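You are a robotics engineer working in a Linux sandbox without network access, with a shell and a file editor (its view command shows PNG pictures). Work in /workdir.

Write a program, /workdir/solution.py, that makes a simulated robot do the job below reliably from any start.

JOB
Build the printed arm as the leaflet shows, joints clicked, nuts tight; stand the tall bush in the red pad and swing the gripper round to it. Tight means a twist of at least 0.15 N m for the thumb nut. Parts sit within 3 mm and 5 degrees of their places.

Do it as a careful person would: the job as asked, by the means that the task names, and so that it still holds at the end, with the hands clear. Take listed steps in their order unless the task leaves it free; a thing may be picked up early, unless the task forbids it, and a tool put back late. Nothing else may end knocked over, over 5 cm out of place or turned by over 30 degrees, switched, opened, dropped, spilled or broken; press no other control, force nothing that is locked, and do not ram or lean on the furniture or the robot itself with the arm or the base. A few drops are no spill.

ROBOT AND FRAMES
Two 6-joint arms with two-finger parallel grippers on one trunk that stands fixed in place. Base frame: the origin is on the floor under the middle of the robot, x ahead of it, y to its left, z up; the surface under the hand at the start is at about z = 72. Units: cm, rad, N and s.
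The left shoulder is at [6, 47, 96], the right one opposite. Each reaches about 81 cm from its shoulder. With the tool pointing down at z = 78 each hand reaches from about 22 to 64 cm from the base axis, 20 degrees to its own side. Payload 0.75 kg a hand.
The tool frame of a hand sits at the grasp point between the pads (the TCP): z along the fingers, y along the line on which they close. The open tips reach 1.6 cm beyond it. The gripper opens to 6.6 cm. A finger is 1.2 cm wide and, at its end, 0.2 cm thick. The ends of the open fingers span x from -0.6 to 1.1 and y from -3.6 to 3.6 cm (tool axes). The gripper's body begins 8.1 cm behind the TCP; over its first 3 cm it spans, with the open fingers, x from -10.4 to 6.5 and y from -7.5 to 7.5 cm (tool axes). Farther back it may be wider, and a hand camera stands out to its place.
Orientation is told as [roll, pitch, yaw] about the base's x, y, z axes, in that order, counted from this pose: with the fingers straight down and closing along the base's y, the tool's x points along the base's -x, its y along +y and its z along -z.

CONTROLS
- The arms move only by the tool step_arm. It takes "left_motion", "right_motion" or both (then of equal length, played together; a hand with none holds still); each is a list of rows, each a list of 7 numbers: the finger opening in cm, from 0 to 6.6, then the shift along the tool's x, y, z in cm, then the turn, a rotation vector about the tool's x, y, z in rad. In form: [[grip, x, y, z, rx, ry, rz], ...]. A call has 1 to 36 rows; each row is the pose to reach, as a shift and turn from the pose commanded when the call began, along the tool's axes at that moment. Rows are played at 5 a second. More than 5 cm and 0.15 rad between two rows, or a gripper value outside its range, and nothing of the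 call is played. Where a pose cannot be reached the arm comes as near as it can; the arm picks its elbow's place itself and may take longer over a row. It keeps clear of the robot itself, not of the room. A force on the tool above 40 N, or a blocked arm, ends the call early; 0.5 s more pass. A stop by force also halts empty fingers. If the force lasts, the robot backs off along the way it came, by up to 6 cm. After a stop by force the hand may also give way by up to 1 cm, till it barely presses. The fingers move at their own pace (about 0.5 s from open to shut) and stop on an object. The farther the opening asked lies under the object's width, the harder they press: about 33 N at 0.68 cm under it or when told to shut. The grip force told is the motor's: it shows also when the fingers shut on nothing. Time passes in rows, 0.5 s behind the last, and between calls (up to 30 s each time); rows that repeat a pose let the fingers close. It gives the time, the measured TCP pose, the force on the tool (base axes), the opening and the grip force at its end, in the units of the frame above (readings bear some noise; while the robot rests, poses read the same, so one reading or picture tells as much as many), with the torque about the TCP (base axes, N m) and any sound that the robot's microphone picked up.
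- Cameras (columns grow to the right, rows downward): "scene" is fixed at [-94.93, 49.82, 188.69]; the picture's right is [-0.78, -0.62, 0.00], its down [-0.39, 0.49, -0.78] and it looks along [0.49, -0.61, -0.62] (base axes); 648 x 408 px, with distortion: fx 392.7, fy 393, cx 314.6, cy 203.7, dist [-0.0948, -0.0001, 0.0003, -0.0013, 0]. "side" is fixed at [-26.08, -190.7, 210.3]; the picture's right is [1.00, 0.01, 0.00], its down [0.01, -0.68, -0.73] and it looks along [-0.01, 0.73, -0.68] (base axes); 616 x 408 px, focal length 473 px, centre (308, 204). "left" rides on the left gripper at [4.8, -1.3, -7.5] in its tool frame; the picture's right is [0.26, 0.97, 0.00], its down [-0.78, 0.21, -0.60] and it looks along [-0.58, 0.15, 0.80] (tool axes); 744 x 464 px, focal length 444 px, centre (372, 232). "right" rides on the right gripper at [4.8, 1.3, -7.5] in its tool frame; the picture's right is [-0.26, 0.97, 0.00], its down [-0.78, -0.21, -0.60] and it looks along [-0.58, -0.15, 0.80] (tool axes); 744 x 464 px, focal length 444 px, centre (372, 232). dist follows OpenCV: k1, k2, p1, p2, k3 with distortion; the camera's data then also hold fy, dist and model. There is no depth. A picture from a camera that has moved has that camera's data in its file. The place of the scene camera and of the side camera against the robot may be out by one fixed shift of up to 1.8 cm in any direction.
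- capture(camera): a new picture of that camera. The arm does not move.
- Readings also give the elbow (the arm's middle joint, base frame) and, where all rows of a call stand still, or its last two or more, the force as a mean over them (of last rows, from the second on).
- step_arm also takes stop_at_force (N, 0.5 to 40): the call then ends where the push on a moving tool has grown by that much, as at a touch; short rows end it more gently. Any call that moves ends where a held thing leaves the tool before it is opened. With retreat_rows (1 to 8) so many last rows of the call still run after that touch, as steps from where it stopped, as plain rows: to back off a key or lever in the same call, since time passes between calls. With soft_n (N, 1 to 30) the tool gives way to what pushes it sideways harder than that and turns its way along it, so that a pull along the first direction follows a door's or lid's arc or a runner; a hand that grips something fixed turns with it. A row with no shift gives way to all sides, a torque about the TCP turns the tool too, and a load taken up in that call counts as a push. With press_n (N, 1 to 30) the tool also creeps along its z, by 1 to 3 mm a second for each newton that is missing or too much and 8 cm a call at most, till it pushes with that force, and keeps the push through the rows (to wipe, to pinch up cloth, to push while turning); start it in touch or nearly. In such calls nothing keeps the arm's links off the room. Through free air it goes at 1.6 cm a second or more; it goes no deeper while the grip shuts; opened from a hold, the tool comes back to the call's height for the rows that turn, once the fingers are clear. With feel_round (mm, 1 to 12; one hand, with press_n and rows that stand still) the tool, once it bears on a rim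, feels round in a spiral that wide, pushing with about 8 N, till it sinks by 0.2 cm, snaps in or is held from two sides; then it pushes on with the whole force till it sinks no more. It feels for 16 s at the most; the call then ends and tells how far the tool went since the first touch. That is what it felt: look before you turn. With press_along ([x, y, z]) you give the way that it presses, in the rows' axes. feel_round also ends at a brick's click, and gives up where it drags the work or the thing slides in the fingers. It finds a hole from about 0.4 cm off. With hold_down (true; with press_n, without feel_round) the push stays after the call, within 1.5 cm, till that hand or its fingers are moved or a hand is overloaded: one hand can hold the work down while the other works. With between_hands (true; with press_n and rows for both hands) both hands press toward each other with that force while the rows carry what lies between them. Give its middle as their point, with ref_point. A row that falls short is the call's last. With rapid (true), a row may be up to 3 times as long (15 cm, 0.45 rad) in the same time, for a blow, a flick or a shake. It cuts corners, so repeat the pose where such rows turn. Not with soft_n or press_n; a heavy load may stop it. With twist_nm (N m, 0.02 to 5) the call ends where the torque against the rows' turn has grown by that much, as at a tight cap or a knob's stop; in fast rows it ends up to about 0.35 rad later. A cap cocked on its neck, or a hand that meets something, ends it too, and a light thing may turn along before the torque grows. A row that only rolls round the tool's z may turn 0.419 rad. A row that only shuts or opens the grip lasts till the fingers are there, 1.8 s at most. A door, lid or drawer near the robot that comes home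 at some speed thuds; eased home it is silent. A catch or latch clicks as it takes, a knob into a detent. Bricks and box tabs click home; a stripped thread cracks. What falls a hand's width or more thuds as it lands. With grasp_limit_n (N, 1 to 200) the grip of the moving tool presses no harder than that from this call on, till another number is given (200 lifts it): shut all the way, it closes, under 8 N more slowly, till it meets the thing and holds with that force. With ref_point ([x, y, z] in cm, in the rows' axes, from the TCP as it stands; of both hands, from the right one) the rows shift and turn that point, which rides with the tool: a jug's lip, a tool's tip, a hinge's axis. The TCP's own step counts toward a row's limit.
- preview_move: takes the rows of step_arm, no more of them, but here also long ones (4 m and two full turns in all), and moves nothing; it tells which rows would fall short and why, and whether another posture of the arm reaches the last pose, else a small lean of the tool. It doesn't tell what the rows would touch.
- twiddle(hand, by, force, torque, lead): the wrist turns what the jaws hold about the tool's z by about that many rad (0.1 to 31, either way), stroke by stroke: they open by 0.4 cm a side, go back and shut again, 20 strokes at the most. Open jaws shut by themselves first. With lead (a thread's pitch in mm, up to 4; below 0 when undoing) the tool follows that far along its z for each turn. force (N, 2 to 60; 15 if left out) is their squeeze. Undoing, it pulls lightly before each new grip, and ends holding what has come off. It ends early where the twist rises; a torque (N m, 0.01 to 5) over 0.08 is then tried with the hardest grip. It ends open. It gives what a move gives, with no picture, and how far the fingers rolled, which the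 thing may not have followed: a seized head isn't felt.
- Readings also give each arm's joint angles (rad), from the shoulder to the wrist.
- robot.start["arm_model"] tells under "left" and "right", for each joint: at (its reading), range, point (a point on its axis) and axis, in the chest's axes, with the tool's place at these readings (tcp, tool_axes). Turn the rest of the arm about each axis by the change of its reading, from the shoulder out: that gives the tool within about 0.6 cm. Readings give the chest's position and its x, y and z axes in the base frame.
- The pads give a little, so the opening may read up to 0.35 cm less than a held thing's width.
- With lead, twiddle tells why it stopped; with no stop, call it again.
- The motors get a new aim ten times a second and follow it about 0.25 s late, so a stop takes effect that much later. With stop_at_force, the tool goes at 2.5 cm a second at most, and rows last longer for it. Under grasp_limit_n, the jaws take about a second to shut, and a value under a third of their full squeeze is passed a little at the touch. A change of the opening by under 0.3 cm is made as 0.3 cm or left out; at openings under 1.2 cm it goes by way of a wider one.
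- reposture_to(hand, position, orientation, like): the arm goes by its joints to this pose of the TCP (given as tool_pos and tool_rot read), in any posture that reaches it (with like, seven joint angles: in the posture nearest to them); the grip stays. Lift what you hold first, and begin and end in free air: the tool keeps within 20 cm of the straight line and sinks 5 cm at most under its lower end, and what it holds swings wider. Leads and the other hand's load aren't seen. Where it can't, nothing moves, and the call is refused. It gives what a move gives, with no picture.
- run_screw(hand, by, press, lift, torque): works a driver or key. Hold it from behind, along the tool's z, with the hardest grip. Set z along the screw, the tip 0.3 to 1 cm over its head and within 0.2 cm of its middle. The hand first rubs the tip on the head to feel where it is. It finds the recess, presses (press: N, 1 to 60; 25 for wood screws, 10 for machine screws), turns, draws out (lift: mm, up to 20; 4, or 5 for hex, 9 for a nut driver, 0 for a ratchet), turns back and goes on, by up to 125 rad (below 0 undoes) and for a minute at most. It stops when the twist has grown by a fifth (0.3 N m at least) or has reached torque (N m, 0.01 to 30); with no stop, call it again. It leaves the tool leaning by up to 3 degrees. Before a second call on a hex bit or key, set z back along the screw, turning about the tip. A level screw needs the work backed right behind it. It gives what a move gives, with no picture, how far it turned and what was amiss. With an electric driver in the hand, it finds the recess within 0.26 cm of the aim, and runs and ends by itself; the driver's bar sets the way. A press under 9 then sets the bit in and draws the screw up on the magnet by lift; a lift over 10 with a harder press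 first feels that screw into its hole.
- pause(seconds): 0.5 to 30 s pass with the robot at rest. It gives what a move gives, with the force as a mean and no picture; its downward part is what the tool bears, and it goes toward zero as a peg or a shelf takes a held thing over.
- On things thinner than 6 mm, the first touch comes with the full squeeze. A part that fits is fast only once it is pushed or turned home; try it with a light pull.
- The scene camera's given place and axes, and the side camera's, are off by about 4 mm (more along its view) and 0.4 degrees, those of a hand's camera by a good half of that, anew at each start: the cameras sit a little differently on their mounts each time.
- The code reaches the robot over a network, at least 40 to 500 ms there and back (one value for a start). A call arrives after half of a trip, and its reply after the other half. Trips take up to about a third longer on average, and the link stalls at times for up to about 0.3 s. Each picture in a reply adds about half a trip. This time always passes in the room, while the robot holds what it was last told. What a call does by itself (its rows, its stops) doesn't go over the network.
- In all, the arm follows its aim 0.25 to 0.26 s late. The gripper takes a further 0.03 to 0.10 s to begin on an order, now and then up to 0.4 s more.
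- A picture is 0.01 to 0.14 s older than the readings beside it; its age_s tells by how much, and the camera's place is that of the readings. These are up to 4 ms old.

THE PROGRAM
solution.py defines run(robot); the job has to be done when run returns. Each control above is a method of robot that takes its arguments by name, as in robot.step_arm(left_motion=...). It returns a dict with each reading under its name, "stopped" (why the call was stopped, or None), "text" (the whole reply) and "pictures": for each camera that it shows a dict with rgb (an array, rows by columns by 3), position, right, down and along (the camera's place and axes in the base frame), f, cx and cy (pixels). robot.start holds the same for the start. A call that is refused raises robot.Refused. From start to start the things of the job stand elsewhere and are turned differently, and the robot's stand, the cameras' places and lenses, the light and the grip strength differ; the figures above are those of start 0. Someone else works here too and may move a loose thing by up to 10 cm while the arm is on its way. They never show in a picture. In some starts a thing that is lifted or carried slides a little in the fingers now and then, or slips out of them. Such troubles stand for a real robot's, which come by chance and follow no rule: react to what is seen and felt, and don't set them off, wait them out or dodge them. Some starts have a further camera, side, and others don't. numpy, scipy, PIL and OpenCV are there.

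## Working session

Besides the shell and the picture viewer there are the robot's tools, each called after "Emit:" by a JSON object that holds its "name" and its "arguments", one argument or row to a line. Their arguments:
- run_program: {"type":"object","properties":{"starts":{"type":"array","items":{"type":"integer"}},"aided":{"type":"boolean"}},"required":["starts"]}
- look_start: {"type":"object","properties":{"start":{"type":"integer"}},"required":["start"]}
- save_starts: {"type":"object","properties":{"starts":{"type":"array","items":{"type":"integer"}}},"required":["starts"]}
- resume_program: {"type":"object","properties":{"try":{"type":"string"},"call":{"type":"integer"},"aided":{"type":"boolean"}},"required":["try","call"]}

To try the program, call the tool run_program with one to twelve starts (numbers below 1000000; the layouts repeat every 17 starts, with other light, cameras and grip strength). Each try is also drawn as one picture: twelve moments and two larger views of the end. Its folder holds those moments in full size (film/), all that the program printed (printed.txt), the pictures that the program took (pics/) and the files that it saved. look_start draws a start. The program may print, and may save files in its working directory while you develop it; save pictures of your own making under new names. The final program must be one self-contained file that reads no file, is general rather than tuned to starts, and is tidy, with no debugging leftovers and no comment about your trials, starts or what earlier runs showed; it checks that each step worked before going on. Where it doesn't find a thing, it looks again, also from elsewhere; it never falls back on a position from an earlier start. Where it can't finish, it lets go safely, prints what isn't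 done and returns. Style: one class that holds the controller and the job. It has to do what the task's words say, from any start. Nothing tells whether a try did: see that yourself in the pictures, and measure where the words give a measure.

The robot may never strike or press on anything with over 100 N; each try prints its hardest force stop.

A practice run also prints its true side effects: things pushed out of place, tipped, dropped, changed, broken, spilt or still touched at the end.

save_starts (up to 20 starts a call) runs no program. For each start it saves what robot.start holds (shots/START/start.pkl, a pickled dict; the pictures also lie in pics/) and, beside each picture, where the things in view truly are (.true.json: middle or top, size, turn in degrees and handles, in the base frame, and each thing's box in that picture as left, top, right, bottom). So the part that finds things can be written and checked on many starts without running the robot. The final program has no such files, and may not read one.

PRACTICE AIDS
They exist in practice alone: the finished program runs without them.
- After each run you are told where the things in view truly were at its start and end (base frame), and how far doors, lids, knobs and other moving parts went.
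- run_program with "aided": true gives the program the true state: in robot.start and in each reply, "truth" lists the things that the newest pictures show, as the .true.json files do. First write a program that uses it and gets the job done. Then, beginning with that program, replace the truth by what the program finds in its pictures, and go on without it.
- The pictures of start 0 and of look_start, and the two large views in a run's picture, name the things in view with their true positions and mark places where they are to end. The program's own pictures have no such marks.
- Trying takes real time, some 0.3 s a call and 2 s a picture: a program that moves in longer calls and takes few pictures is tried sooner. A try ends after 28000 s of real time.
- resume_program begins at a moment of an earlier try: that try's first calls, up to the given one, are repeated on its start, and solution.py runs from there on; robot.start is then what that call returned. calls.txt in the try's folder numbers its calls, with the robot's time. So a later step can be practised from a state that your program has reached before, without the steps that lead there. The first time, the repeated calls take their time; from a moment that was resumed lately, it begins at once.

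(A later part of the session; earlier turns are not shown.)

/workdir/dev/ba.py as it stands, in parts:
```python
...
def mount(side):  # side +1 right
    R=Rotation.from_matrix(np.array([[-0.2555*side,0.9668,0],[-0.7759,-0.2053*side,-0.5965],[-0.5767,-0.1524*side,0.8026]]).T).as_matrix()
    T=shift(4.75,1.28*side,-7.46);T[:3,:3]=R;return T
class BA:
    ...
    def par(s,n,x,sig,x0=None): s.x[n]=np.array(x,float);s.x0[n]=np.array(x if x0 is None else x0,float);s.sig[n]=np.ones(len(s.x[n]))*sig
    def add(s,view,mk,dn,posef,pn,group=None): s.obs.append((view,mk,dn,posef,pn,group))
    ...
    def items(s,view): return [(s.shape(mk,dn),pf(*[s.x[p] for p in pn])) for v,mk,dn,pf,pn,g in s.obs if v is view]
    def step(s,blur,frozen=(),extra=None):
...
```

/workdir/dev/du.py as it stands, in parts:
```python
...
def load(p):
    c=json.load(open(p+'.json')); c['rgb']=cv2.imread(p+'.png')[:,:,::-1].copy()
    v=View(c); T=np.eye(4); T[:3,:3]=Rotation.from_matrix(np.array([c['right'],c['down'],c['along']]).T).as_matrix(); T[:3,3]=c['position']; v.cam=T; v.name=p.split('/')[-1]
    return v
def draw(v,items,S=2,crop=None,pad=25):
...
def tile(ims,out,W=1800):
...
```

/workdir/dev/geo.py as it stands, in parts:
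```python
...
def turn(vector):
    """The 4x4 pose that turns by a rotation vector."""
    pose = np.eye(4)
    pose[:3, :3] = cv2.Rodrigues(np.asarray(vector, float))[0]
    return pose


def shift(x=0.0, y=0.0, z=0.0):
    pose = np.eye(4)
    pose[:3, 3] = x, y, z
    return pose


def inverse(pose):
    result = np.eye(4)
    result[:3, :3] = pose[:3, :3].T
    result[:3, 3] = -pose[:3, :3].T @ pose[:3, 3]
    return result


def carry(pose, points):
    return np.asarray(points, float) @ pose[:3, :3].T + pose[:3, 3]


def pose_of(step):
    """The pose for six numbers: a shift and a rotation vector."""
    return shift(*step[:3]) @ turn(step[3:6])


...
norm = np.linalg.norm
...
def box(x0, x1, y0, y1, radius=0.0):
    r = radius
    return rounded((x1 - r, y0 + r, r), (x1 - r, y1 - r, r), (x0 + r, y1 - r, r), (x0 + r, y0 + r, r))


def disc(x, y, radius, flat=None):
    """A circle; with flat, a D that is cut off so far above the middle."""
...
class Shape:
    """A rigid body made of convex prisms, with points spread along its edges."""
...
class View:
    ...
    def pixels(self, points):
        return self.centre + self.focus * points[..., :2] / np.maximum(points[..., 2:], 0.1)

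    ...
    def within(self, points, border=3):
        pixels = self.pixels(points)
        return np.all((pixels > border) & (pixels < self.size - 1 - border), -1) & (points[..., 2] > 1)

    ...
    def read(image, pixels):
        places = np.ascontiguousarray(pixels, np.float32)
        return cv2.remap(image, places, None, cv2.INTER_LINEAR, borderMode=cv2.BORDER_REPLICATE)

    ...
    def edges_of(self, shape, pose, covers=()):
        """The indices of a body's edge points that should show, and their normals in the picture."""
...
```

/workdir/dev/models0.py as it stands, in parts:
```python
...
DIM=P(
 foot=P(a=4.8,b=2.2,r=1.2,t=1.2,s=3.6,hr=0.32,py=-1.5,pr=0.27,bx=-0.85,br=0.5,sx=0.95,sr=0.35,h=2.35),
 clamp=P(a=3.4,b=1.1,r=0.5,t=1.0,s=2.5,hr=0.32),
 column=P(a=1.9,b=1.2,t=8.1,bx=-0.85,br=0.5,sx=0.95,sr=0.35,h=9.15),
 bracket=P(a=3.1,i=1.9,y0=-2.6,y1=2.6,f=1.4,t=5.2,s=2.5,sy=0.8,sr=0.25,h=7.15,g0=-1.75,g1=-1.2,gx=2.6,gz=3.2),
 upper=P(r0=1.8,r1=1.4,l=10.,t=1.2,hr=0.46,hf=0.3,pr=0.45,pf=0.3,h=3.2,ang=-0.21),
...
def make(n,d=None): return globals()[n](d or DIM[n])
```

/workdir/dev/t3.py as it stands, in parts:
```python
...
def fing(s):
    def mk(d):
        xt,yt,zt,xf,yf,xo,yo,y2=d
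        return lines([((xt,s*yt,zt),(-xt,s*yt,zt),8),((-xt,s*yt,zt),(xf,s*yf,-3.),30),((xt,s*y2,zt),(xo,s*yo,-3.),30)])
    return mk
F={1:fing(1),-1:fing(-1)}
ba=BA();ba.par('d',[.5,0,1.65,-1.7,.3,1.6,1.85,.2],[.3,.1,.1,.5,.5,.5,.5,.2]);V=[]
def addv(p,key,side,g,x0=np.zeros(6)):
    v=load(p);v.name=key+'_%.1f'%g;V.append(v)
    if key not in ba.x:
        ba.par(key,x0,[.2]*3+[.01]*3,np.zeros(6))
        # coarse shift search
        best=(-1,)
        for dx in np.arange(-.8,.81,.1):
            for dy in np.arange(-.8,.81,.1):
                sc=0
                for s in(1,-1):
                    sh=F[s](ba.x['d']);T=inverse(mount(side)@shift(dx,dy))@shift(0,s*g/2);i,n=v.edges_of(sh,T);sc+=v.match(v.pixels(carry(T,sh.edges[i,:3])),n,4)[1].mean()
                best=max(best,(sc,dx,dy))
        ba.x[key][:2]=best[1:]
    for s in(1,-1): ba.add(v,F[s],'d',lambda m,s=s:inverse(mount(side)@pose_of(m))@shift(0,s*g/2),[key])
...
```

View /workdir/v/a.png

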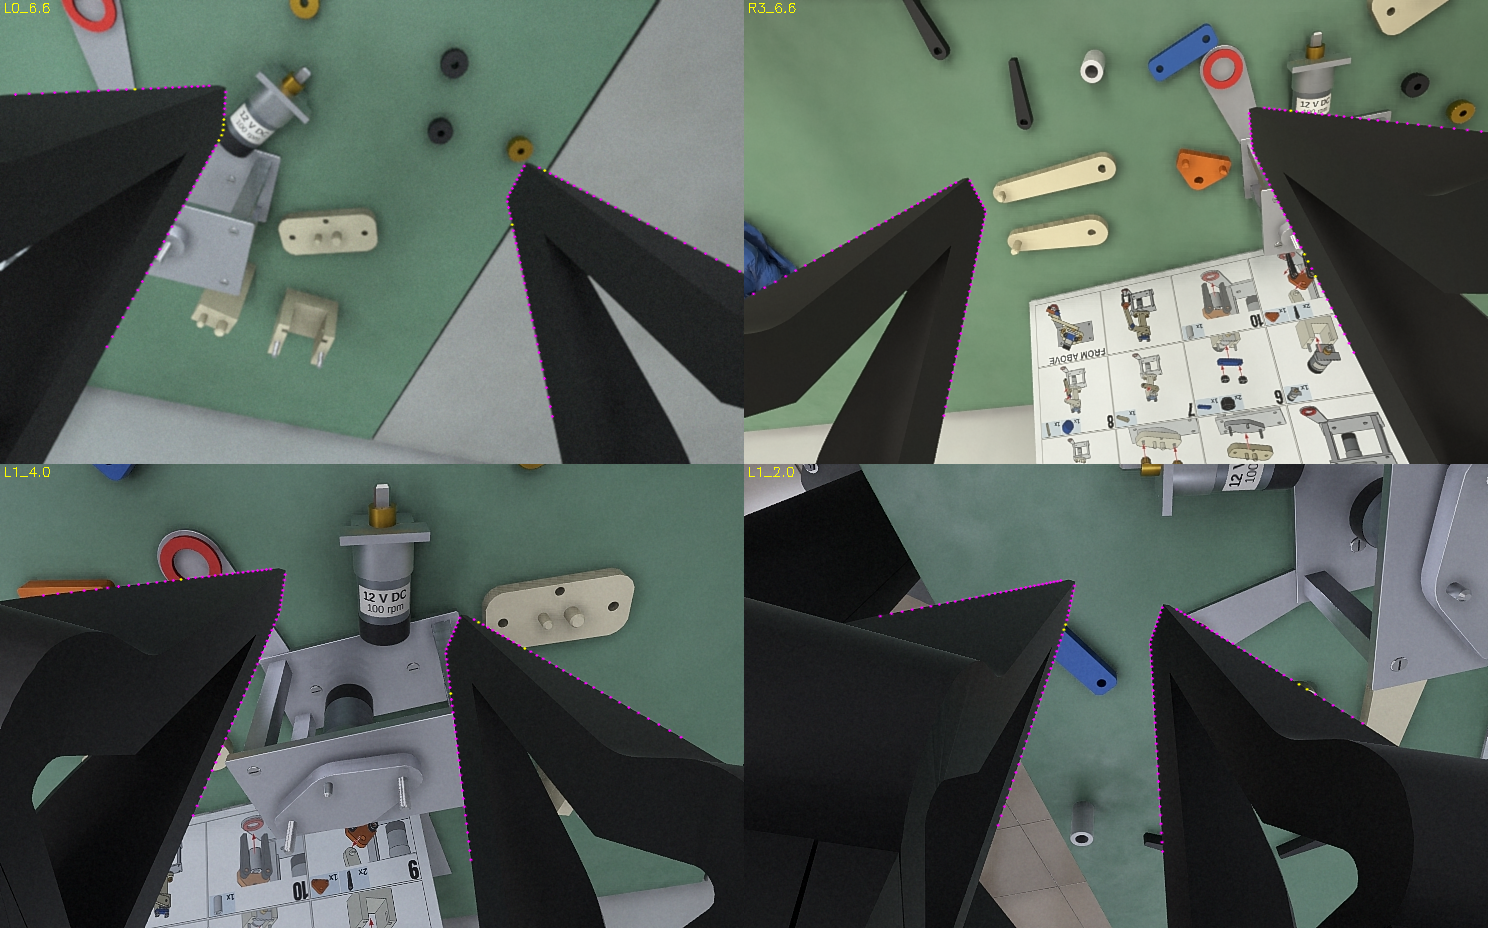

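```bash
cd /workdir/dev; sed -i 's/xt,yt,zt,xf,yf,xo,yo,y2=d/xt,yt,zt,xf,yf,xo,yo,y2,xc=d/; s/lines(\[((xt,s\*yt,zt),(-xt,s\*yt,zt),8),((-xt,s\*yt,zt),(xf,s\*yf,-3.),30),((xt,s\*y2,zt)/lines([((xc+xt,s*yt,zt),(xc-xt,s*yt,zt),8),((xc-xt,s*yt,zt),(xf,s*yf,-3.),30),((xc+xt,s*y2,zt)/; s/\[.5,0,1.65,-1.7,.3,1.6,1.85,.2\],\[.3,.1,.1,.5,.5,.5,.5,.2\]/[.485,0,1.63,-1.88,.44,1.7,2.17,.27,.2],[.3,.1,.1,.5,.5,.5,.5,.2,.3]/; s/\[.2\]\*3+\[.01\]\*3/[.2]*3+[.005]*3/' t3.py; python3 t3.py | tail -5
cat >> ba.py <<'E'
def jaw(s):
    sec=lambda z,x0,x1,y0,y1:[(x,s*y,z) for x in(x0,x1) for y in(y0,y1)]
    return Shape(hulls=[sec(1.63,-.26,.71,0,.27)+sec(-4.3,-2.3,2.0,.56,2.7),sec(-4.3,-2.3,2.2,.5,2.6)+sec(-4.9,-2.6,2.9,.5,2.7)+sec(-8.1,-3,3.0,.6,2.9)])
JAW={1:jaw(1),-1:jaw(-1)}
def cover(v,M,g,margin=0.06): v.covers=[(JAW[s],inverse(M)@shift(0,s*g/2),margin) for s in(1,-1)]
def field(v,blur):
    gx,gy=v.slope;E=[]
    for k in range(8):
        c,s=np.cos(k*np.pi/8),np.sin(k*np.pi/8)
        a=np.maximum(norm(gx*c+gy*s,axis=2)-1.5*norm(gx*s-gy*c,axis=2)-1.2*v.grain,0);a=(a/(a+3*v.grain+2)).astype(np.float32)
        E.append(cv2.GaussianBlur(cv2.dilate(a,np.ones((blur|1,blur|1))),(0,0),blur/2))
    return np.array(E)
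def shiftsearch(v,items,R=40,blur=3):
    if not hasattr(v,'E'): v.E=field(v,blur)
    P=[];K=[]
    for sh,T in items:
        if not v.within(carry(T,sh.edges[::5,:3])).any(): continue
        i,n=v.edges_of(sh,T);P.append(v.pixels(carry(T,sh.edges[i,:3])));K.append(np.round(np.arctan2(n[:,1],n[:,0])/(np.pi/8)).astype(int)%8)
    P=np.concatenate(P);K=np.concatenate(K);st=max(1,len(P)//600);P=P[::st];K=K[::st]
    g=np.stack(np.meshgrid(np.arange(-R,R+1,2),np.arange(-R,R+1,2)),-1).reshape(-1,1,2)
    q=np.clip(np.round(P+g).astype(int),0,v.size-1);s=v.E[K,q[...,1],q[...,0]].mean(1);b=s.argmax();return s[b],g[b,0]
E
cat > t4.py <<'E'
from ba import *; import models0 as m; import glob,os
from models0 import DIM,P
m.DIM['stand'].update(x0=-8.7,x1=5.9,b=3.65,z1=-1.0,z0=-1.5,bz=-10.8,px0=-7.4,px1=4.6,py=2.7,rx=7.0,ry=-11.8,rz=-10.4,tz=-10.8)
def stand(d):
    p=[(box(d.x0,d.x1,-d.b,d.b),d.z0,d.z1),(box(d.x0,d.x1,-d.b,d.b),-11.2,d.bz),(disc(d.rx,d.ry,d.ro),d.tz,d.rz)]
    return Shape(p,[(disc(d.rx,d.ry,d.ri),d.rz,1)]+[(disc(x,y,d.sr),d.z1+0.05,1) for x in(d.px0,d.px1) for y in(d.py,-d.py)])
m.stand=stand
NM={'arm foot':'foot','gear motor':'motor','motor clamp':'clamp','tall bush':'bush','arm column':'column','shoulder bracket':'bracket','upper arm':'upper','forearm':'fore','elbow cap':'cap','gripper body':'body','gripper finger':'finger','thumb nut':'nut'}
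MK={n:(lambda x,n=n:getattr(m,n)(P(zip(DIM[n],x)))) for n in DIM}
def tablepose(n,t):
    sh=m.make(n);c=np.concatenate(sh.corners);c=(c.min(0)+c.max(0))/2
    a=np.radians(t['yaw']);o=np.array(t['centre'])-carry(turn(Z*a),c*[1,1,0]);return [o[0],o[1],a]
flat=lambda p:shift(p[0],p[1],72)@turn(Z*p[2])
if __name__=='__main__':
    ba=BA()
    for n in DIM: ba.par(n,list(DIM[n].values()),0.15)
    tr=json.load(open('../shots/0/pics/000_left.true.json'))['things'];objs=[]
    for k,t in enumerate(tr):
        n=NM[t['name']]
        if n=='motor': continue
        ba.par(f'o{k}',tablepose(n,t),[.1,.1,.01]);objs.append((n,f'o{k}'))
    ba.par('st',[52.5,-.5,-np.pi/2],[.5,.5,.03]);ba.par('hubang',[.25],.1)
    SP=lambda p:shift(p[0],p[1],83.2)@turn(Z*p[2])
    V=[]
    for f in sorted(glob.glob('../runs/005_start0/pics/*t.png')):
        v=load(f[:-4]);side=1 if 'right' in f else -1;V.append(v)
        cover(v,mount(side)@pose_of([0.03,.27,-.1,-.006,0,0] if side>0 else [-.07,.05,.3,-.004,0,0]),6.6,.1)
        ba.par(v.name,np.zeros(6),[1]*3+[.07]*3)
        for n,o in objs:
            if n=='bush' and int(v.name[:3])>33: continue
            ba.add(v,MK[n],n,lambda c,p,v=v:inverse(v.cam@pose_of(c))@flat(p),[v.name,o])
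        ba.add(v,MK['stand'],'stand',lambda c,p,v=v:inverse(v.cam@pose_of(c))@SP(p),[v.name,'st'])
        ba.add(v,MK['hub'],'hub',lambda c,p,a,v=v:inverse(v.cam@pose_of(c))@SP(p)@turn(Z*a[0]),[v.name,'st','hubang'])
        best=(-1,)
        for r in np.radians([-4,-2,0,2,4]):
            ba.x[v.name][:]=[0,0,0,0,0,r];s,g=shiftsearch(v,ba.items(v),36,5)
            if s>best[0]: best=(s,r,g)
        s,r,g=best;ba.x[v.name][:]=[0,0,0,g[1]/444,-g[0]/444,r];print(v.name,round(s,2),round(np.degrees(r)),g,end=' | ')
    fr=[n for n in ba.x if not n[0].isdigit()]
    for bl in (8,6,4): print(ba.step(bl,fr))
    pickle.dump(ba.x,open('ba0.pkl','wb'))
    tile([draw(v,ba.items(v),1) for v in [V[i] for i in (0,1,2,6,12,17,21,27,36,39,42,44)]],'../v/a.png',2300)
E
time python3 t4.py
```

```text
0.8511920074903598 [ 0.486 -0.008  1.614 -1.784  0.441  1.778  2.179  0.249  0.342]
0.8515699672462735 [ 0.486 -0.008  1.614 -1.784  0.441  1.778  2.179  0.249  0.342]
[-0.032  0.002  0.004 -0.     0.    -0.001] [0.142 0.131 0.312 0.003 0.003 0.003]
[ 0.142  0.162 -0.035  0.003  0.001  0.   ] [-0.006  0.059  0.305 -0.004 -0.001  0.   ] [-0.028  0.281 -0.19  -0.005  0.001 -0.   ]
{'L0_6.6': 0.75, 'R0_6.6': 0.9, 'L1_6.6': 0.86, 'R1_6.6': 0.87, 'L2_6.6': 0.9, 'R2_6.6': 0.88, 'L3_6.6': 0.87, 'R3_6.6': 0.9, 'L4_6.6': 0.83, 'R4_6.6': 0.87, 'L5_6.6': 0.89, 'R5_6.6': 0.86, 'L6_6.6': 0.85, 'R6_6.6': 0.85, 'L7_6.6': 0.87, 'R7_6.6': 0.79, 'L8_6.6': 0.85, 'R8_6.6': 0.86, 'L9_6.6': 0.9, 'R9_6.6': 0.81, 'L10_6.6': 0.84, 'R10_6.6': 0.87, 'L11_6.6': 0.77, 'R11_6.6': 0.9, 'L12_6.6': 0.73, 'R12_6.6': 0.77, 'L13_6.6': 0.9, 'R13_6.6': 0.89, 'L14_6.6': 0.91, 'R14_6.6': 0.86, 'L15_6.6': 0.9, 'R15_6.6': 0.88, 'L16_6.6': 0.87, 'R16_6.6': 0.76, 'L1_4.0': 0.81, 'L1_2.0': 0.8}
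000_left 0.5 -4 [ 0 -4] | 000_right 0.73 0 [-20 -12] | 005_right 0.35 2 [ 6 -2] | 007_right 0.42 -2 [  2 -16] | 010_right 0.36 0 [-2  4] | 012_right 0.38 0 [-8  2] | 015_right 0.4 0 [-8 -8] | 020_right 0.57 0 [ -4 -14] | 022_right 0.52 0 [-12  -2] | 025_right 0.69 -2 [-28 -26] | 027_right 0.44 2 [-36  -2] | 030_right 0.61 -2 [  2 -18] | 032_right 0.44 0 [-30 -28] | 035_right 0.56 0 [-24   2] | 037_right 0.62 -2 [  6 -12] | 040_right 0.54 0 [-28 -24] | 043_right 0.51 2 [-30   0] | 045_right 0.57 -2 [  4 -10] | 048_right 0.64 0 [-18 -18] | 051_right 0.53 2 [-30   8] | 054_right 0.62 -2 [ 6 -4] | 056_right 0.62 0 [-14 -14] | 059_right 0.52 2 [-26  -8] | 061_right 0.64 0 [-18 -14] | 064_right 0.61 0 [-14 -16] | 066_right 0.61 2 [-20 -16] | 073_left 0.25 -4 [  0 -24] | 075_left 0.25 -2 [32 10] | 078_left 0.33 -4 [-16 -14] | 083_left 0.36 -4 [  4 -14] | 085_left 0.4 -4 [ 4 -2] | 088_left 0.53 -4 [ -6 -16] | 090_left 0.4 -4 [4 2] | 093_left 0.5 -4 [ 12 -14] | 095_left 0.41 -4 [ 6 -4] | 097_left 0.4 -4 [  8 -10] | 100_left 0.45 -4 [10 -2] | 102_left 0.38 -4 [ -4 -14] | 107_left 0.45 -4 [  6 -18] | 110_left 0.42 -4 [ -6 -22] | 112_left 0.45 -4 [ 8 -8] | 114_left 0.42 -4 [ 10 -18] | 117_left 0.37 -4 [14 -2] | 119_left 0.38 -4 [-10 -14] | 0.47760392095016146
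0.4903934965675002
0.46340113099864927Traceback (most recent call last):
  File "/workdir/dev/t4.py", line 42, in <module>
    tile([draw(v,ba.items(v),1) for v in [V[i] for i in (0,1,2,6,12,17,21,27,36,39,42,44)]],'../v/a.png',2300)
                                          ~^^^
IndexError: list index out of range

real	0m18.081s
user	0m17.342s
sys	0m0.856s
```

View /workdir/v/a.png

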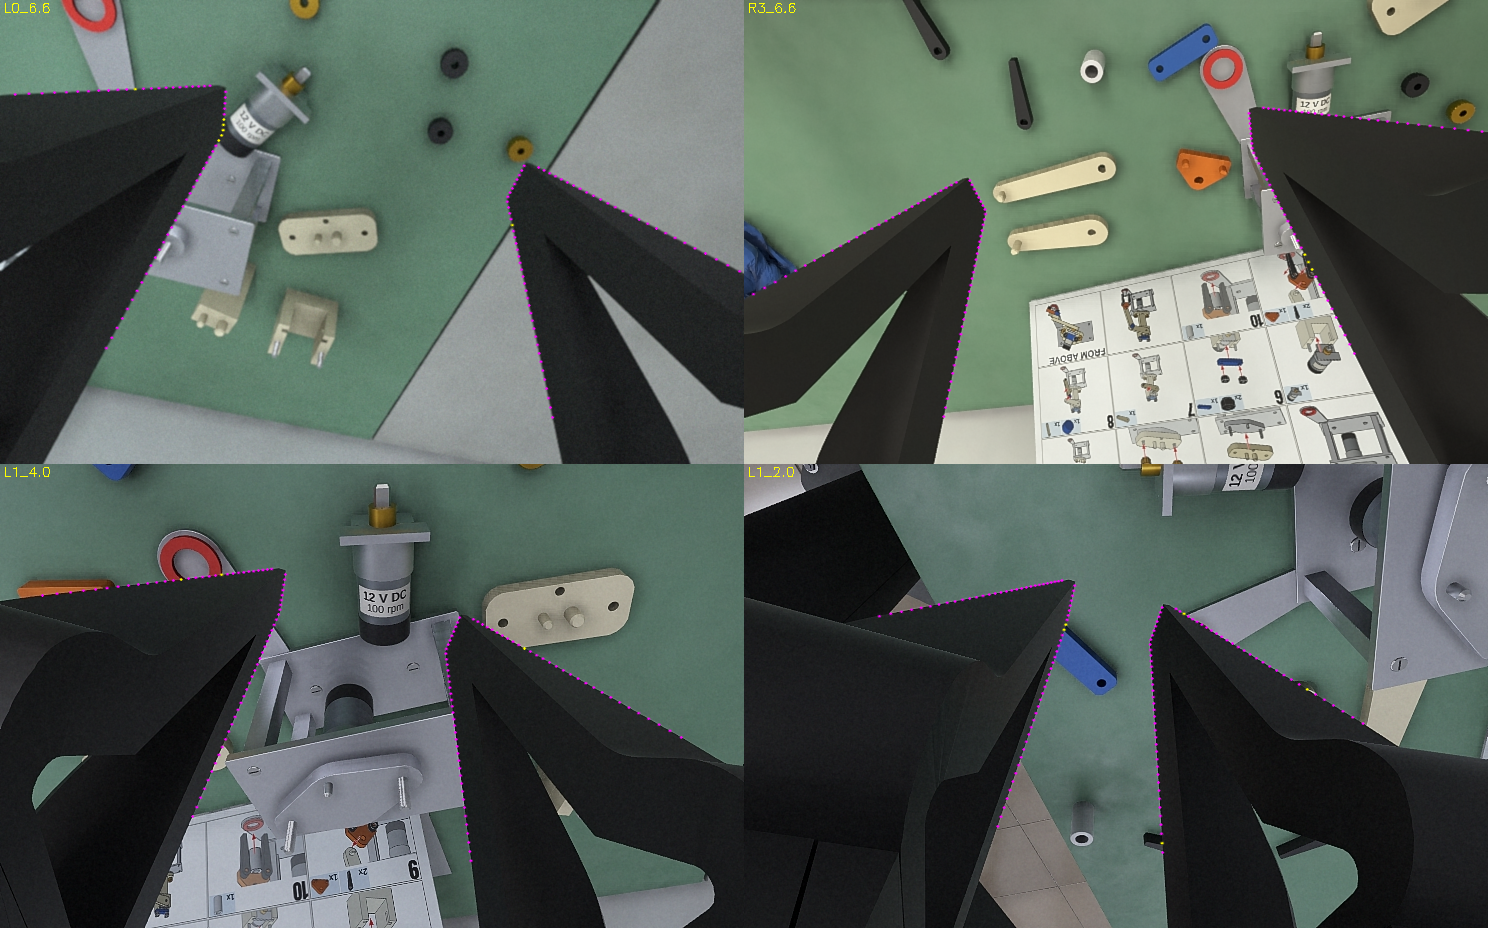

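```bash
cd /workdir/dev; sed -i 's/sec(1.63,-.26,.71,0,.27)+sec(-4.3,-2.3,2.0,.56,2.7),sec(-4.3,-2.3,2.2,.5,2.6)+sec(-4.9,-2.6,2.9,.5,2.7)/sec(1.61,-.15,.83,0,.25)+sec(-4.3,-2.25,2.05,.56,2.72),sec(-4.3,-2.25,2.3,.5,2.6)+sec(-4.9,-2.5,3.0,.5,2.7)/' ba.py
sed -i 's/\[0.03,.27,-.1,-.006,0,0\] if side>0 else \[-.07,.05,.3,-.004,0,0\]/[-0.03,.28,-.19,-.005,0,0] if side>0 else [-.0,.06,.3,-.004,0,0]/; s/np.radians(\[-4,-2,0,2,4\])/np.radians([-2,0,2] if side>0 else [-7,-5,-3])/; s/;print(v.name,round(s,2).*$//; s/,42,44)/,41,43)/' t4.py
python3 - <<'E'
s=open('t4.py').read()
s=s.replace("    pickle.dump","""    for bl in (8,6,6,5,5,4,4,3,3,2,2,1.5,1.5,1,1): print(round(ba.step(bl),3),end=' ')
    for n in DIM: print(n,{k:round(float(x),3) for k,x in zip(DIM[n],ba.x[n])})
    print(ba.x['st'],ba.x['hubang'])
    pickle.dump""")
open('t4.py','w').write(s)
E
time python3 t4.py
```

```text
0.4694092839788883
0.4825952486775877
0.46232030511114885
0.544 0.546 0.557 0.549 0.552 0.535 0.538 0.518 0.518 0.487 0.488 0.463 0.465 0.423 0.424 foot {'a': 4.792, 'b': 2.235, 'r': 1.326, 't': 1.098, 's': 3.633, 'hr': 0.329, 'py': -1.709, 'pr': 0.293, 'bx': -0.887, 'br': 0.485, 'sx': 0.972, 'sr': 0.339, 'h': 2.237}
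clamp {'a': 3.325, 'b': 1.053, 'r': 0.573, 't': 0.945, 's': 2.457, 'hr': 0.36}
column {'a': 1.854, 'b': 1.179, 't': 7.765, 'bx': -0.88, 'br': 0.487, 'sx': 0.972, 'sr': 0.337, 'h': 8.935}
bracket {'a': 3.035, 'i': 1.864, 'y0': -2.542, 'y1': 2.565, 'f': 1.678, 't': 5.207, 's': 2.441, 'sy': 0.3, 'sr': 0.068, 'h': 7.03, 'g0': -1.949, 'g1': -1.402, 'gx': 2.501, 'gz': 3.468}
upper {'r0': 1.953, 'r1': 1.369, 'l': 9.507, 't': 1.091, 'hr': 0.515, 'hf': 0.327, 'pr': 0.482, 'pf': 0.307, 'h': 3.025, 'ang': -0.209}
fore {'r0': 1.47, 'r1': 1.17, 'l': 12.196, 't': 1.088, 'hr': 0.516, 'hf': 0.322, 'pr': 0.473, 'pf': 0.305, 'h': 2.086, 'ang': -1.37}
body {'r0': 1.172, 'r1': 0.361, 'a': 2.459, 'y0': -1.357, 'y1': -2.557, 't': 1.118, 'hr': 0.515, 'hf': 0.337, 'px': 2.056, 'py': -1.948, 'pr': 0.383, 'pf': 0.192, 'h': 2.138}
finger {'r0': 0.771, 'a': 0.199, 'l': 6.101, 't': 1.124, 'hr': 0.418, 'hf': 0.232, 'r1': 0.138}
cap {'r': 1.16, 't': 1.244}
bush {'r': 1.04, 't': 3.647, 'hr': 0.606}
nut {'r': 1.066, 't': 1.217, 'hr': 0.32}
motor {'a': 2.5, 'z0': 0.0, 'z1': 1.85, 'b': 1.5, 'zb': -1.85, 't': 0.4, 'gr': 1.65, 'gl': 2.5, 'mr': 1.4, 'ml': 6.8, 'br': 0.7, 'bl': 1.4, 'sr': 0.42, 'sf': 0.28, 'sl': 2.6}
stand {'x0': -8.687, 'x1': 5.898, 'b': 3.863, 'z1': -1.146, 'z0': -1.65, 'bz': -11.167, 'px0': -7.439, 'px1': 4.562, 'py': 2.829, 'pw': 0.45, 'rx': 6.843, 'ry': -11.955, 'ro': 1.906, 'ri': 1.174, 'rz': -10.705, 'tr': 2.1, 'tz': -11.034, 'sr': 0.303}
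hub {'s': 3.615, 'r0': 1.102, 'r1': 2.409, 't': 0.892, 'sr': 0.015, 'h': 2.084, 'py': -1.701, 'pr': 0.241, 'ph': 0.73}
[52.91955592 -0.08785826 -1.57512626] [0.27427905]
real	0m45.674s
user	0m44.922s
sys	0m0.838s
```

View /workdir/v/a.png

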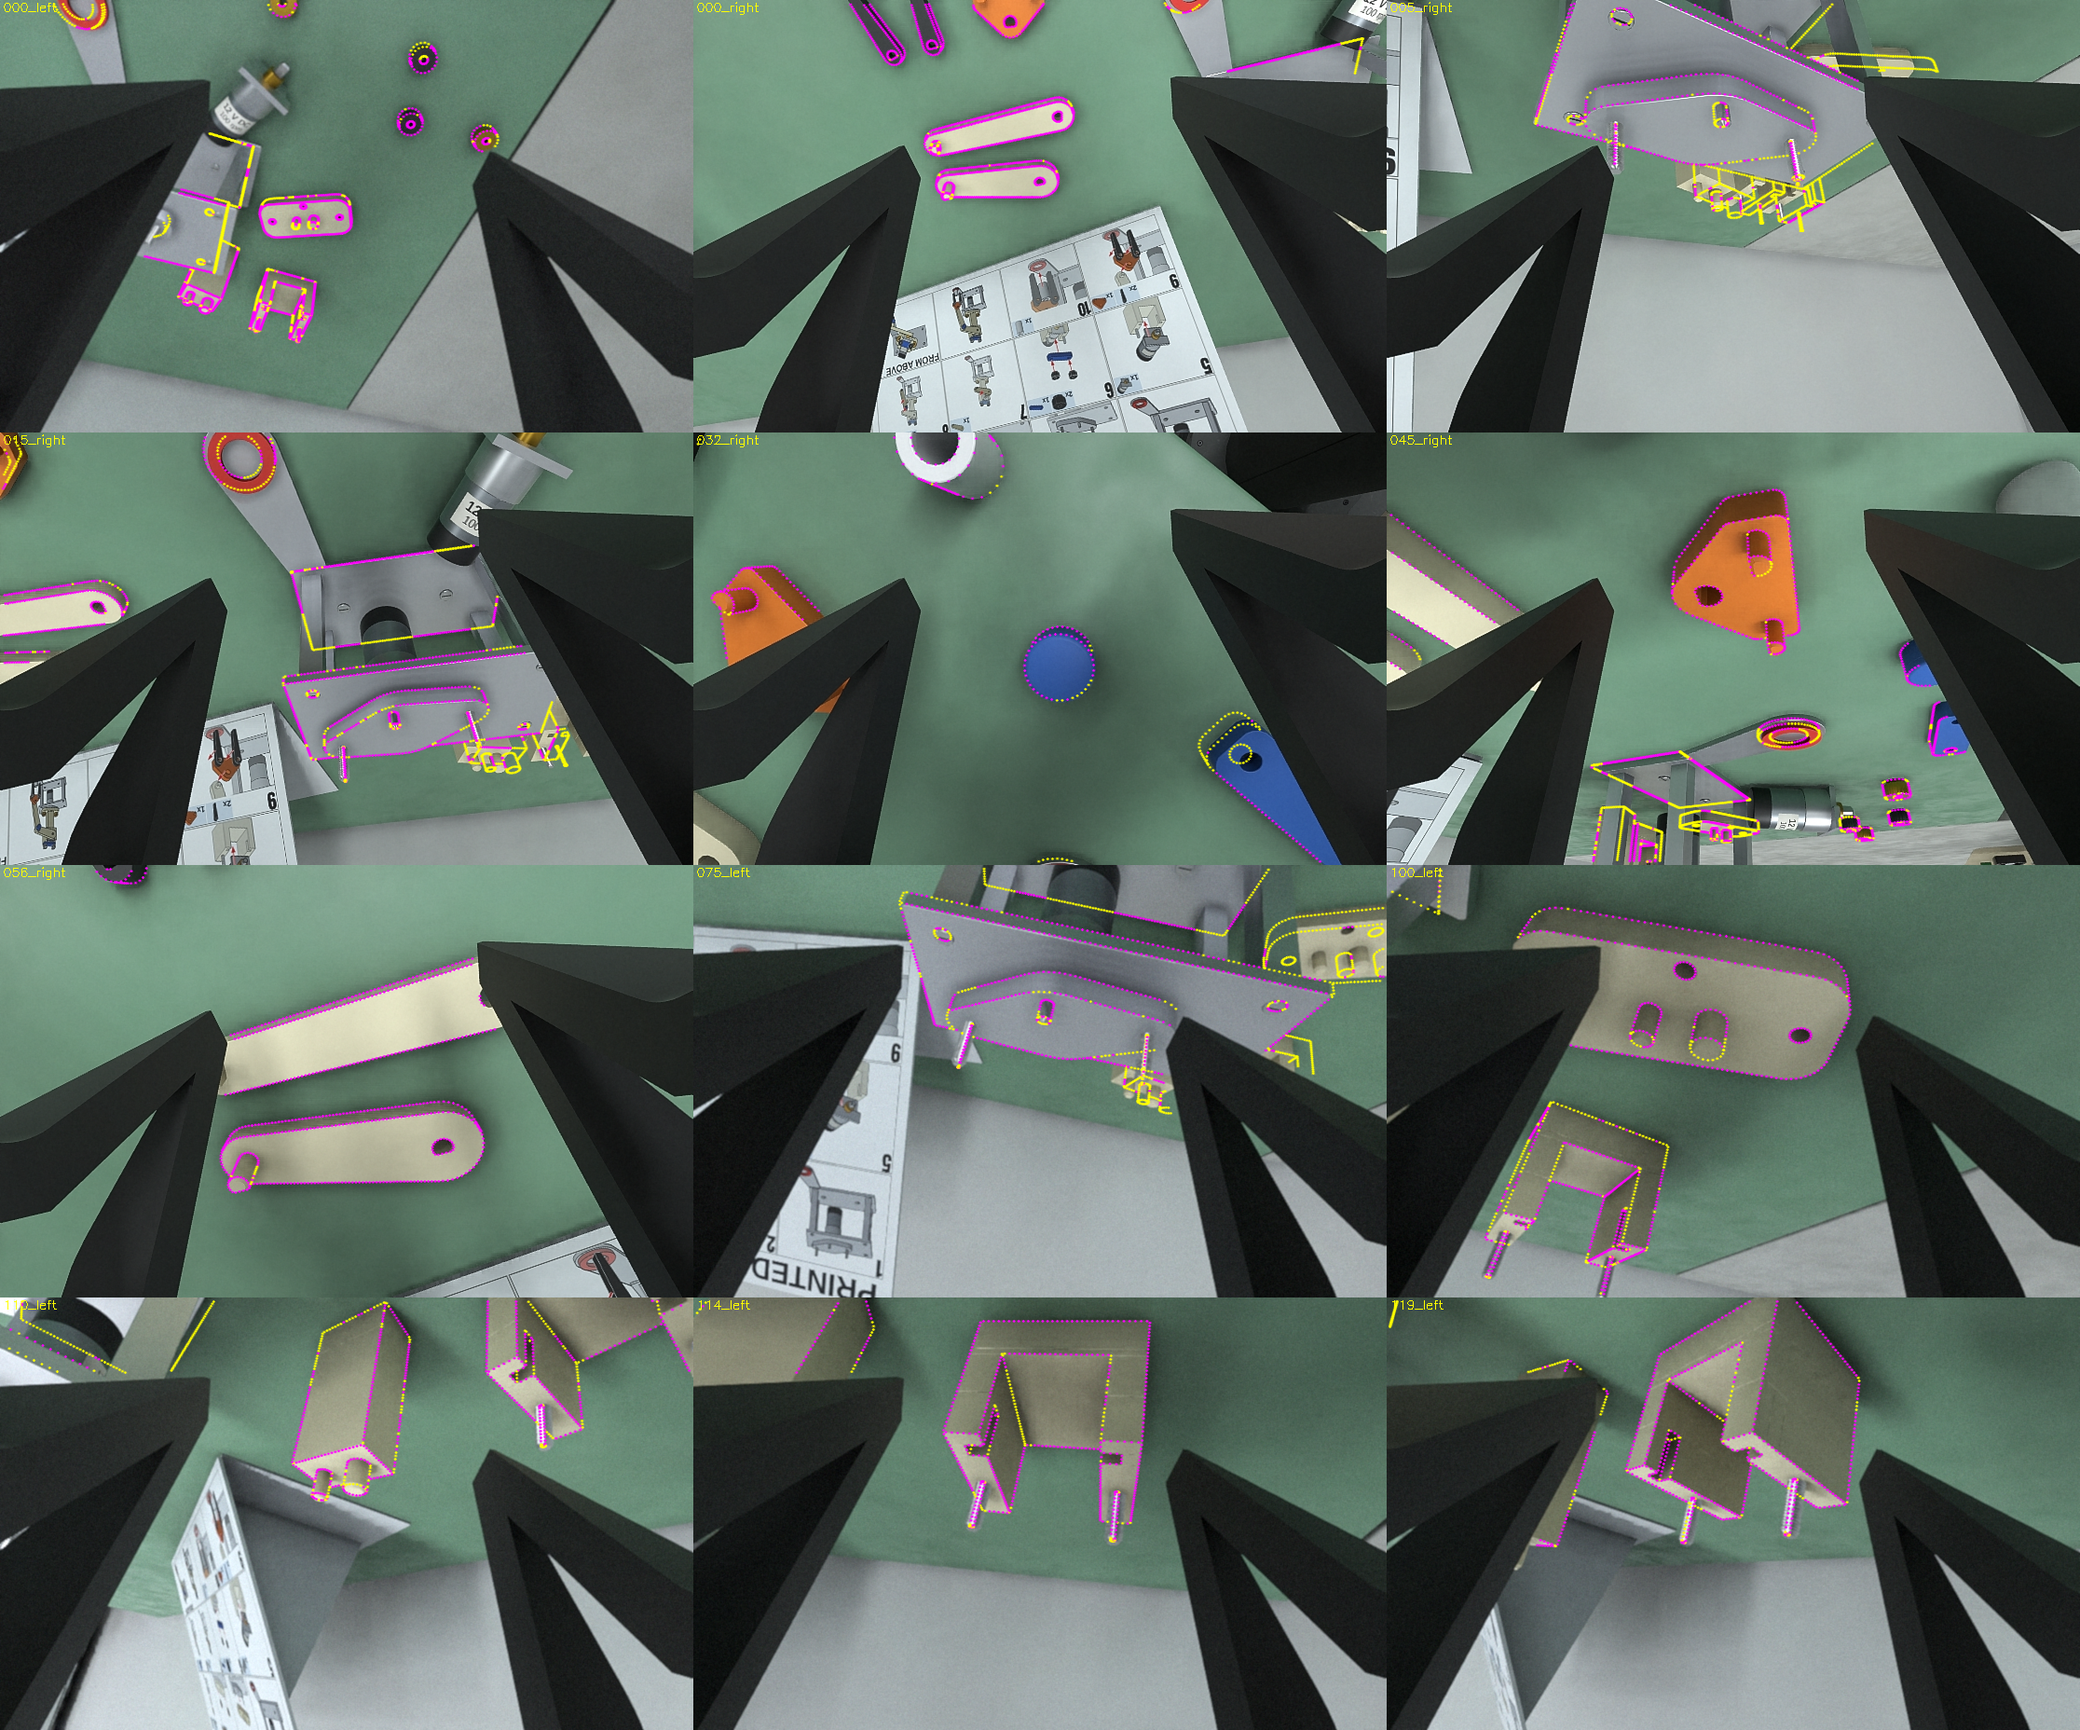

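```bash
cd /workdir/dev; cat > t5.py <<'E'
from t4 import *
old=pickle.load(open('ba0.pkl','rb'))
fixed=dict(foot=dict(a=4.8,b=2.2),clamp=dict(a=3.4,b=1.1),column=dict(a=1.9,b=1.2),bracket=dict(a=3.1,y0=-2.6,y1=2.6,sr=.25),cap=dict(r=1.2),nut=dict(r=1.1),finger=dict(r0=.8),hub=dict(sr=.25,pr=.25,s=3.6),upper=dict(r0=2.),fore=dict(r0=1.5),body=dict(r0=1.2),stand=dict(z1=-1.))
ba=BA()
for n in DIM:
    x=old[n]*(1 if n in('stand','hub','bush','foot','motor') else 1.025);sig=np.ones(len(x))*.15
    for i,k in enumerate(DIM[n]):
        if k=='ang': x[i]=old[n][i]
        if k in fixed.get(n,{}): x[i]=fixed[n][k];sig[i]=0.002 if k in('sr','pr','z1') else 0.01
    if n=='stand':
        d=P(zip(DIM[n],x));d.update(z0=-1.5,bz=-10.8,rz=-10.4,tz=-10.8);x=np.array(list(d.values()))
    DIM[n].update(zip(DIM[n],x));ba.par(n,x,sig)
tr=json.load(open('../shots/0/pics/000_left.true.json'))['things'];objs=[]
for k,t in enumerate(tr):
    n=NM[t['name']]
    if n=='motor': continue
    ba.par(f'o{k}',tablepose(n,t),[.05,.05,.006]);objs.append((n,f'o{k}'))
ba.par('st',[52.5,-.5,-np.pi/2,83.2],[1,1,.03,.5]);ba.par('hubang',[.26],.1)
SP=lambda p:shift(p[0],p[1],p[3])@turn(Z*p[2])
V=[];ALL=[]
for f in sorted(glob.glob('../runs/005_start0/pics/*t.png')):
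    v=load(f[:-4]);side=1 if 'right' in f else -1;V.append(v)
    cover(v,mount(side)@pose_of([-0.03,.28,-.19,-.005,0,0] if side>0 else [-.0,.06,.3,-.004,0,0]),6.6,.1)
    ba.par(v.name,old[v.name],[1]*3+[.07]*3,np.zeros(6))
    for n,o in objs:
        if n=='bush' and int(v.name[:3])>33: continue
        ba.add(v,MK[n],n,lambda c,p,v=v:inverse(v.cam@pose_of(c))@flat(p),[v.name,o])
    ba.add(v,MK['stand'],'stand',lambda c,p,v=v:inverse(v.cam@pose_of(c))@SP(p),[v.name,'st'])
    ba.add(v,MK['hub'],'hub',lambda c,p,a,v=v:inverse(v.cam@pose_of(c))@SP(p)@turn(Z*a[0]),[v.name,'st','hubang'])
dims=list(DIM)
for bl in (20,20,16,16,12,12,10,8,8,6,6): print(round(ba.step(bl,dims),3),end=' ')
for bl in (8,6,6,5,5,4,4,3,3,2,2,1.5,1.5,1,1): print(round(ba.step(bl),3),end=' ')
for n in DIM: print(n,{k:round(float(x),3) for k,x in zip(DIM[n],ba.x[n])})
print(ba.x['st'],ba.x['hubang'])
for v in V:
    s=[(k[1],a) for k,a in ba.score.items() if k[0]==v.name and a[0]>40];print(v.name[:5],' '.join('%s%.1f'%(k[:3],a[1]) for k,a in s),end=' | ')
pickle.dump(ba.x,open('ba1.pkl','wb'))
tile([draw(v,ba.items(v),1) for v in [V[i] for i in (2,6,12,17,27,36)]],'../v/a.png',1500)
E
time python3 t5.py
```

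```text
0.612 0.651 0.645 0.651 0.632 0.637 0.624 0.607 0.61 0.589 0.593 0.618 0.608 0.613 0.605 0.609 0.599 0.605 0.592 0.595 0.566 0.57 0.551 0.554 0.524 0.526 foot {'a': 4.825, 'b': 2.256, 'r': 1.307, 't': 1.155, 's': 3.661, 'hr': 0.333, 'py': -1.731, 'pr': 0.295, 'bx': -0.89, 'br': 0.491, 'sx': 0.987, 'sr': 0.343, 'h': 2.307}
clamp {'a': 3.373, 'b': 1.074, 'r': 0.584, 't': 0.95, 's': 2.485, 'hr': 0.365}
column {'a': 1.881, 'b': 1.195, 't': 7.862, 'bx': -0.896, 'br': 0.495, 'sx': 0.984, 'sr': 0.345, 'h': 9.032}
bracket {'a': 3.069, 'i': 1.882, 'y0': -2.589, 'y1': 2.581, 'f': 1.724, 't': 5.293, 's': 2.478, 'sy': 0.423, 'sr': 0.252, 'h': 7.125, 'g0': -1.997, 'g1': -1.441, 'gx': 2.527, 'gz': 3.548}
upper {'r0': 1.989, 'r1': 1.392, 'l': 9.663, 't': 1.122, 'hr': 0.524, 'hf': 0.331, 'pr': 0.49, 'pf': 0.305, 'h': 3.089, 'ang': -0.203}
fore {'r0': 1.489, 'r1': 1.186, 'l': 12.41, 't': 1.134, 'hr': 0.519, 'hf': 0.327, 'pr': 0.481, 'pf': 0.314, 'h': 2.143, 'ang': -1.366}
body {'r0': 1.194, 'r1': 0.379, 'a': 2.495, 'y0': -1.38, 'y1': -2.582, 't': 1.144, 'hr': 0.523, 'hf': 0.346, 'px': 2.089, 'py': -1.975, 'pr': 0.388, 'pf': 0.193, 'h': 2.181}
finger {'r0': 0.786, 'a': 0.2, 'l': 6.213, 't': 1.145, 'hr': 0.426, 'hf': 0.237, 'r1': 0.142}
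cap {'r': 1.182, 't': 1.291}
bush {'r': 1.064, 't': 3.417, 'hr': 0.625}
nut {'r': 1.07, 't': 1.348, 'hr': 0.323}
motor {'a': 2.5, 'z0': 0.0, 'z1': 1.85, 'b': 1.5, 'zb': -1.85, 't': 0.4, 'gr': 1.65, 'gl': 2.5, 'mr': 1.4, 'ml': 6.8, 'br': 0.7, 'bl': 1.4, 'sr': 0.42, 'sf': 0.28, 'sl': 2.6}
stand {'x0': -8.923, 'x1': 5.946, 'b': 3.846, 'z1': -0.995, 'z0': -1.506, 'bz': -11.218, 'px0': -7.402, 'px1': 4.606, 'py': 2.826, 'pw': 0.45, 'rx': 7.056, 'ry': -11.58, 'ro': 1.886, 'ri': 1.157, 'rz': -11.006, 'tr': 2.1, 'tz': -11.365, 'sr': 0.226}
hub {'s': 3.606, 'r0': 1.009, 'r1': 2.274, 't': 0.836, 'sr': 0.246, 'h': 2.196, 'py': -1.764, 'pr': 0.249, 'ph': 0.953}
[52.41181125  0.47138853 -1.57163266 83.75725636] [0.26185686]
000_l foo0.6 col0.5 bra0.4 nut0.5 sta0.6 hub0.2 | 000_r upp0.8 for0.8 bod0.9 fin0.8 sta0.7 | 005_r foo0.4 col0.6 bra0.5 sta0.6 hub0.3 | 007_r col0.7 bra0.6 sta0.6 hub0.3 | 010_r foo0.1 col0.1 bra0.1 sta0.4 hub0.3 | 012_r foo0.5 col0.3 bra0.4 upp0.7 for0.6 sta0.5 hub0.2 | 015_r col0.7 bra0.5 for0.8 bod0.7 sta0.6 hub0.3 | 020_r foo0.2 cla0.7 sta0.6 | 022_r col0.2 bod0.7 sta0.7 | 025_r cla0.8 | 027_r foo0.4 cla0.8 col0.4 bra0.3 sta0.6 | 030_r cla0.8 nut0.5 sta0.8 | 032_r cla0.8 bus0.8 cap0.7 bod0.8 | 035_r upp0.8 for0.7 cap0.7 bod0.8 sta0.6 | 037_r foo0.5 cla0.8 cap0.7 bod0.7 nut0.5 sta0.7 | 040_r for0.8 bod0.8 fin0.8 | 043_r upp0.7 for0.7 bod0.7 | 045_r foo0.3 cla0.7 col0.2 bra0.4 for0.8 bod0.7 nut0.5 sta0.6 | 048_r bod0.7 fin0.8 | 051_r upp0.7 for0.6 bod0.8 fin0.8 | 054_r foo0.3 col0.2 bra0.4 for0.8 cap0.8 bod0.7 fin0.8 nut0.5 sta0.6 | 056_r upp0.8 for0.9 | 059_r upp0.7 for0.8 fin0.7 | 061_r upp0.8 for0.8 | 064_r upp0.8 for0.8 | 066_r upp0.8 for0.8 | 073_l col0.6 bra0.3 upp0.1 for0.7 sta0.5 hub0.2 | 075_l foo0.4 col0.5 sta0.5 hub0.2 | 078_l col0.5 upp0.5 for0.7 bod0.5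 sta0.4 hub0.2 | 083_l foo0.7 col0.0 upp0.6 sta0.6 | 085_l foo0.6 col0.1 bra0.4 sta0.6 | 088_l upp0.5 for0.5 nut0.5 sta0.6 | 090_l foo0.5 col0.1 bra0.4 sta0.6 hub0.3 | 093_l nut0.5 | 095_l foo0.6 col0.2 bra0.4 nut0.4 sta0.6 | 097_l foo0.6 col0.3 bra0.4 sta0.7 | 100_l foo0.6 bra0.4 | 102_l foo0.6 col0.4 bra0.6 sta0.4 | 107_l col0.6 bra0.5 sta0.5 | 110_l col0.4 bra0.5 sta0.3 | 112_l col0.6 bra0.4 sta0.5 | 114_l col0.4 bra0.5 | 117_l bra0.4 | 119_l col0.4 bra0.5 | 
real	0m46.707s
user	0m46.194s
sys	0m0.533s
```

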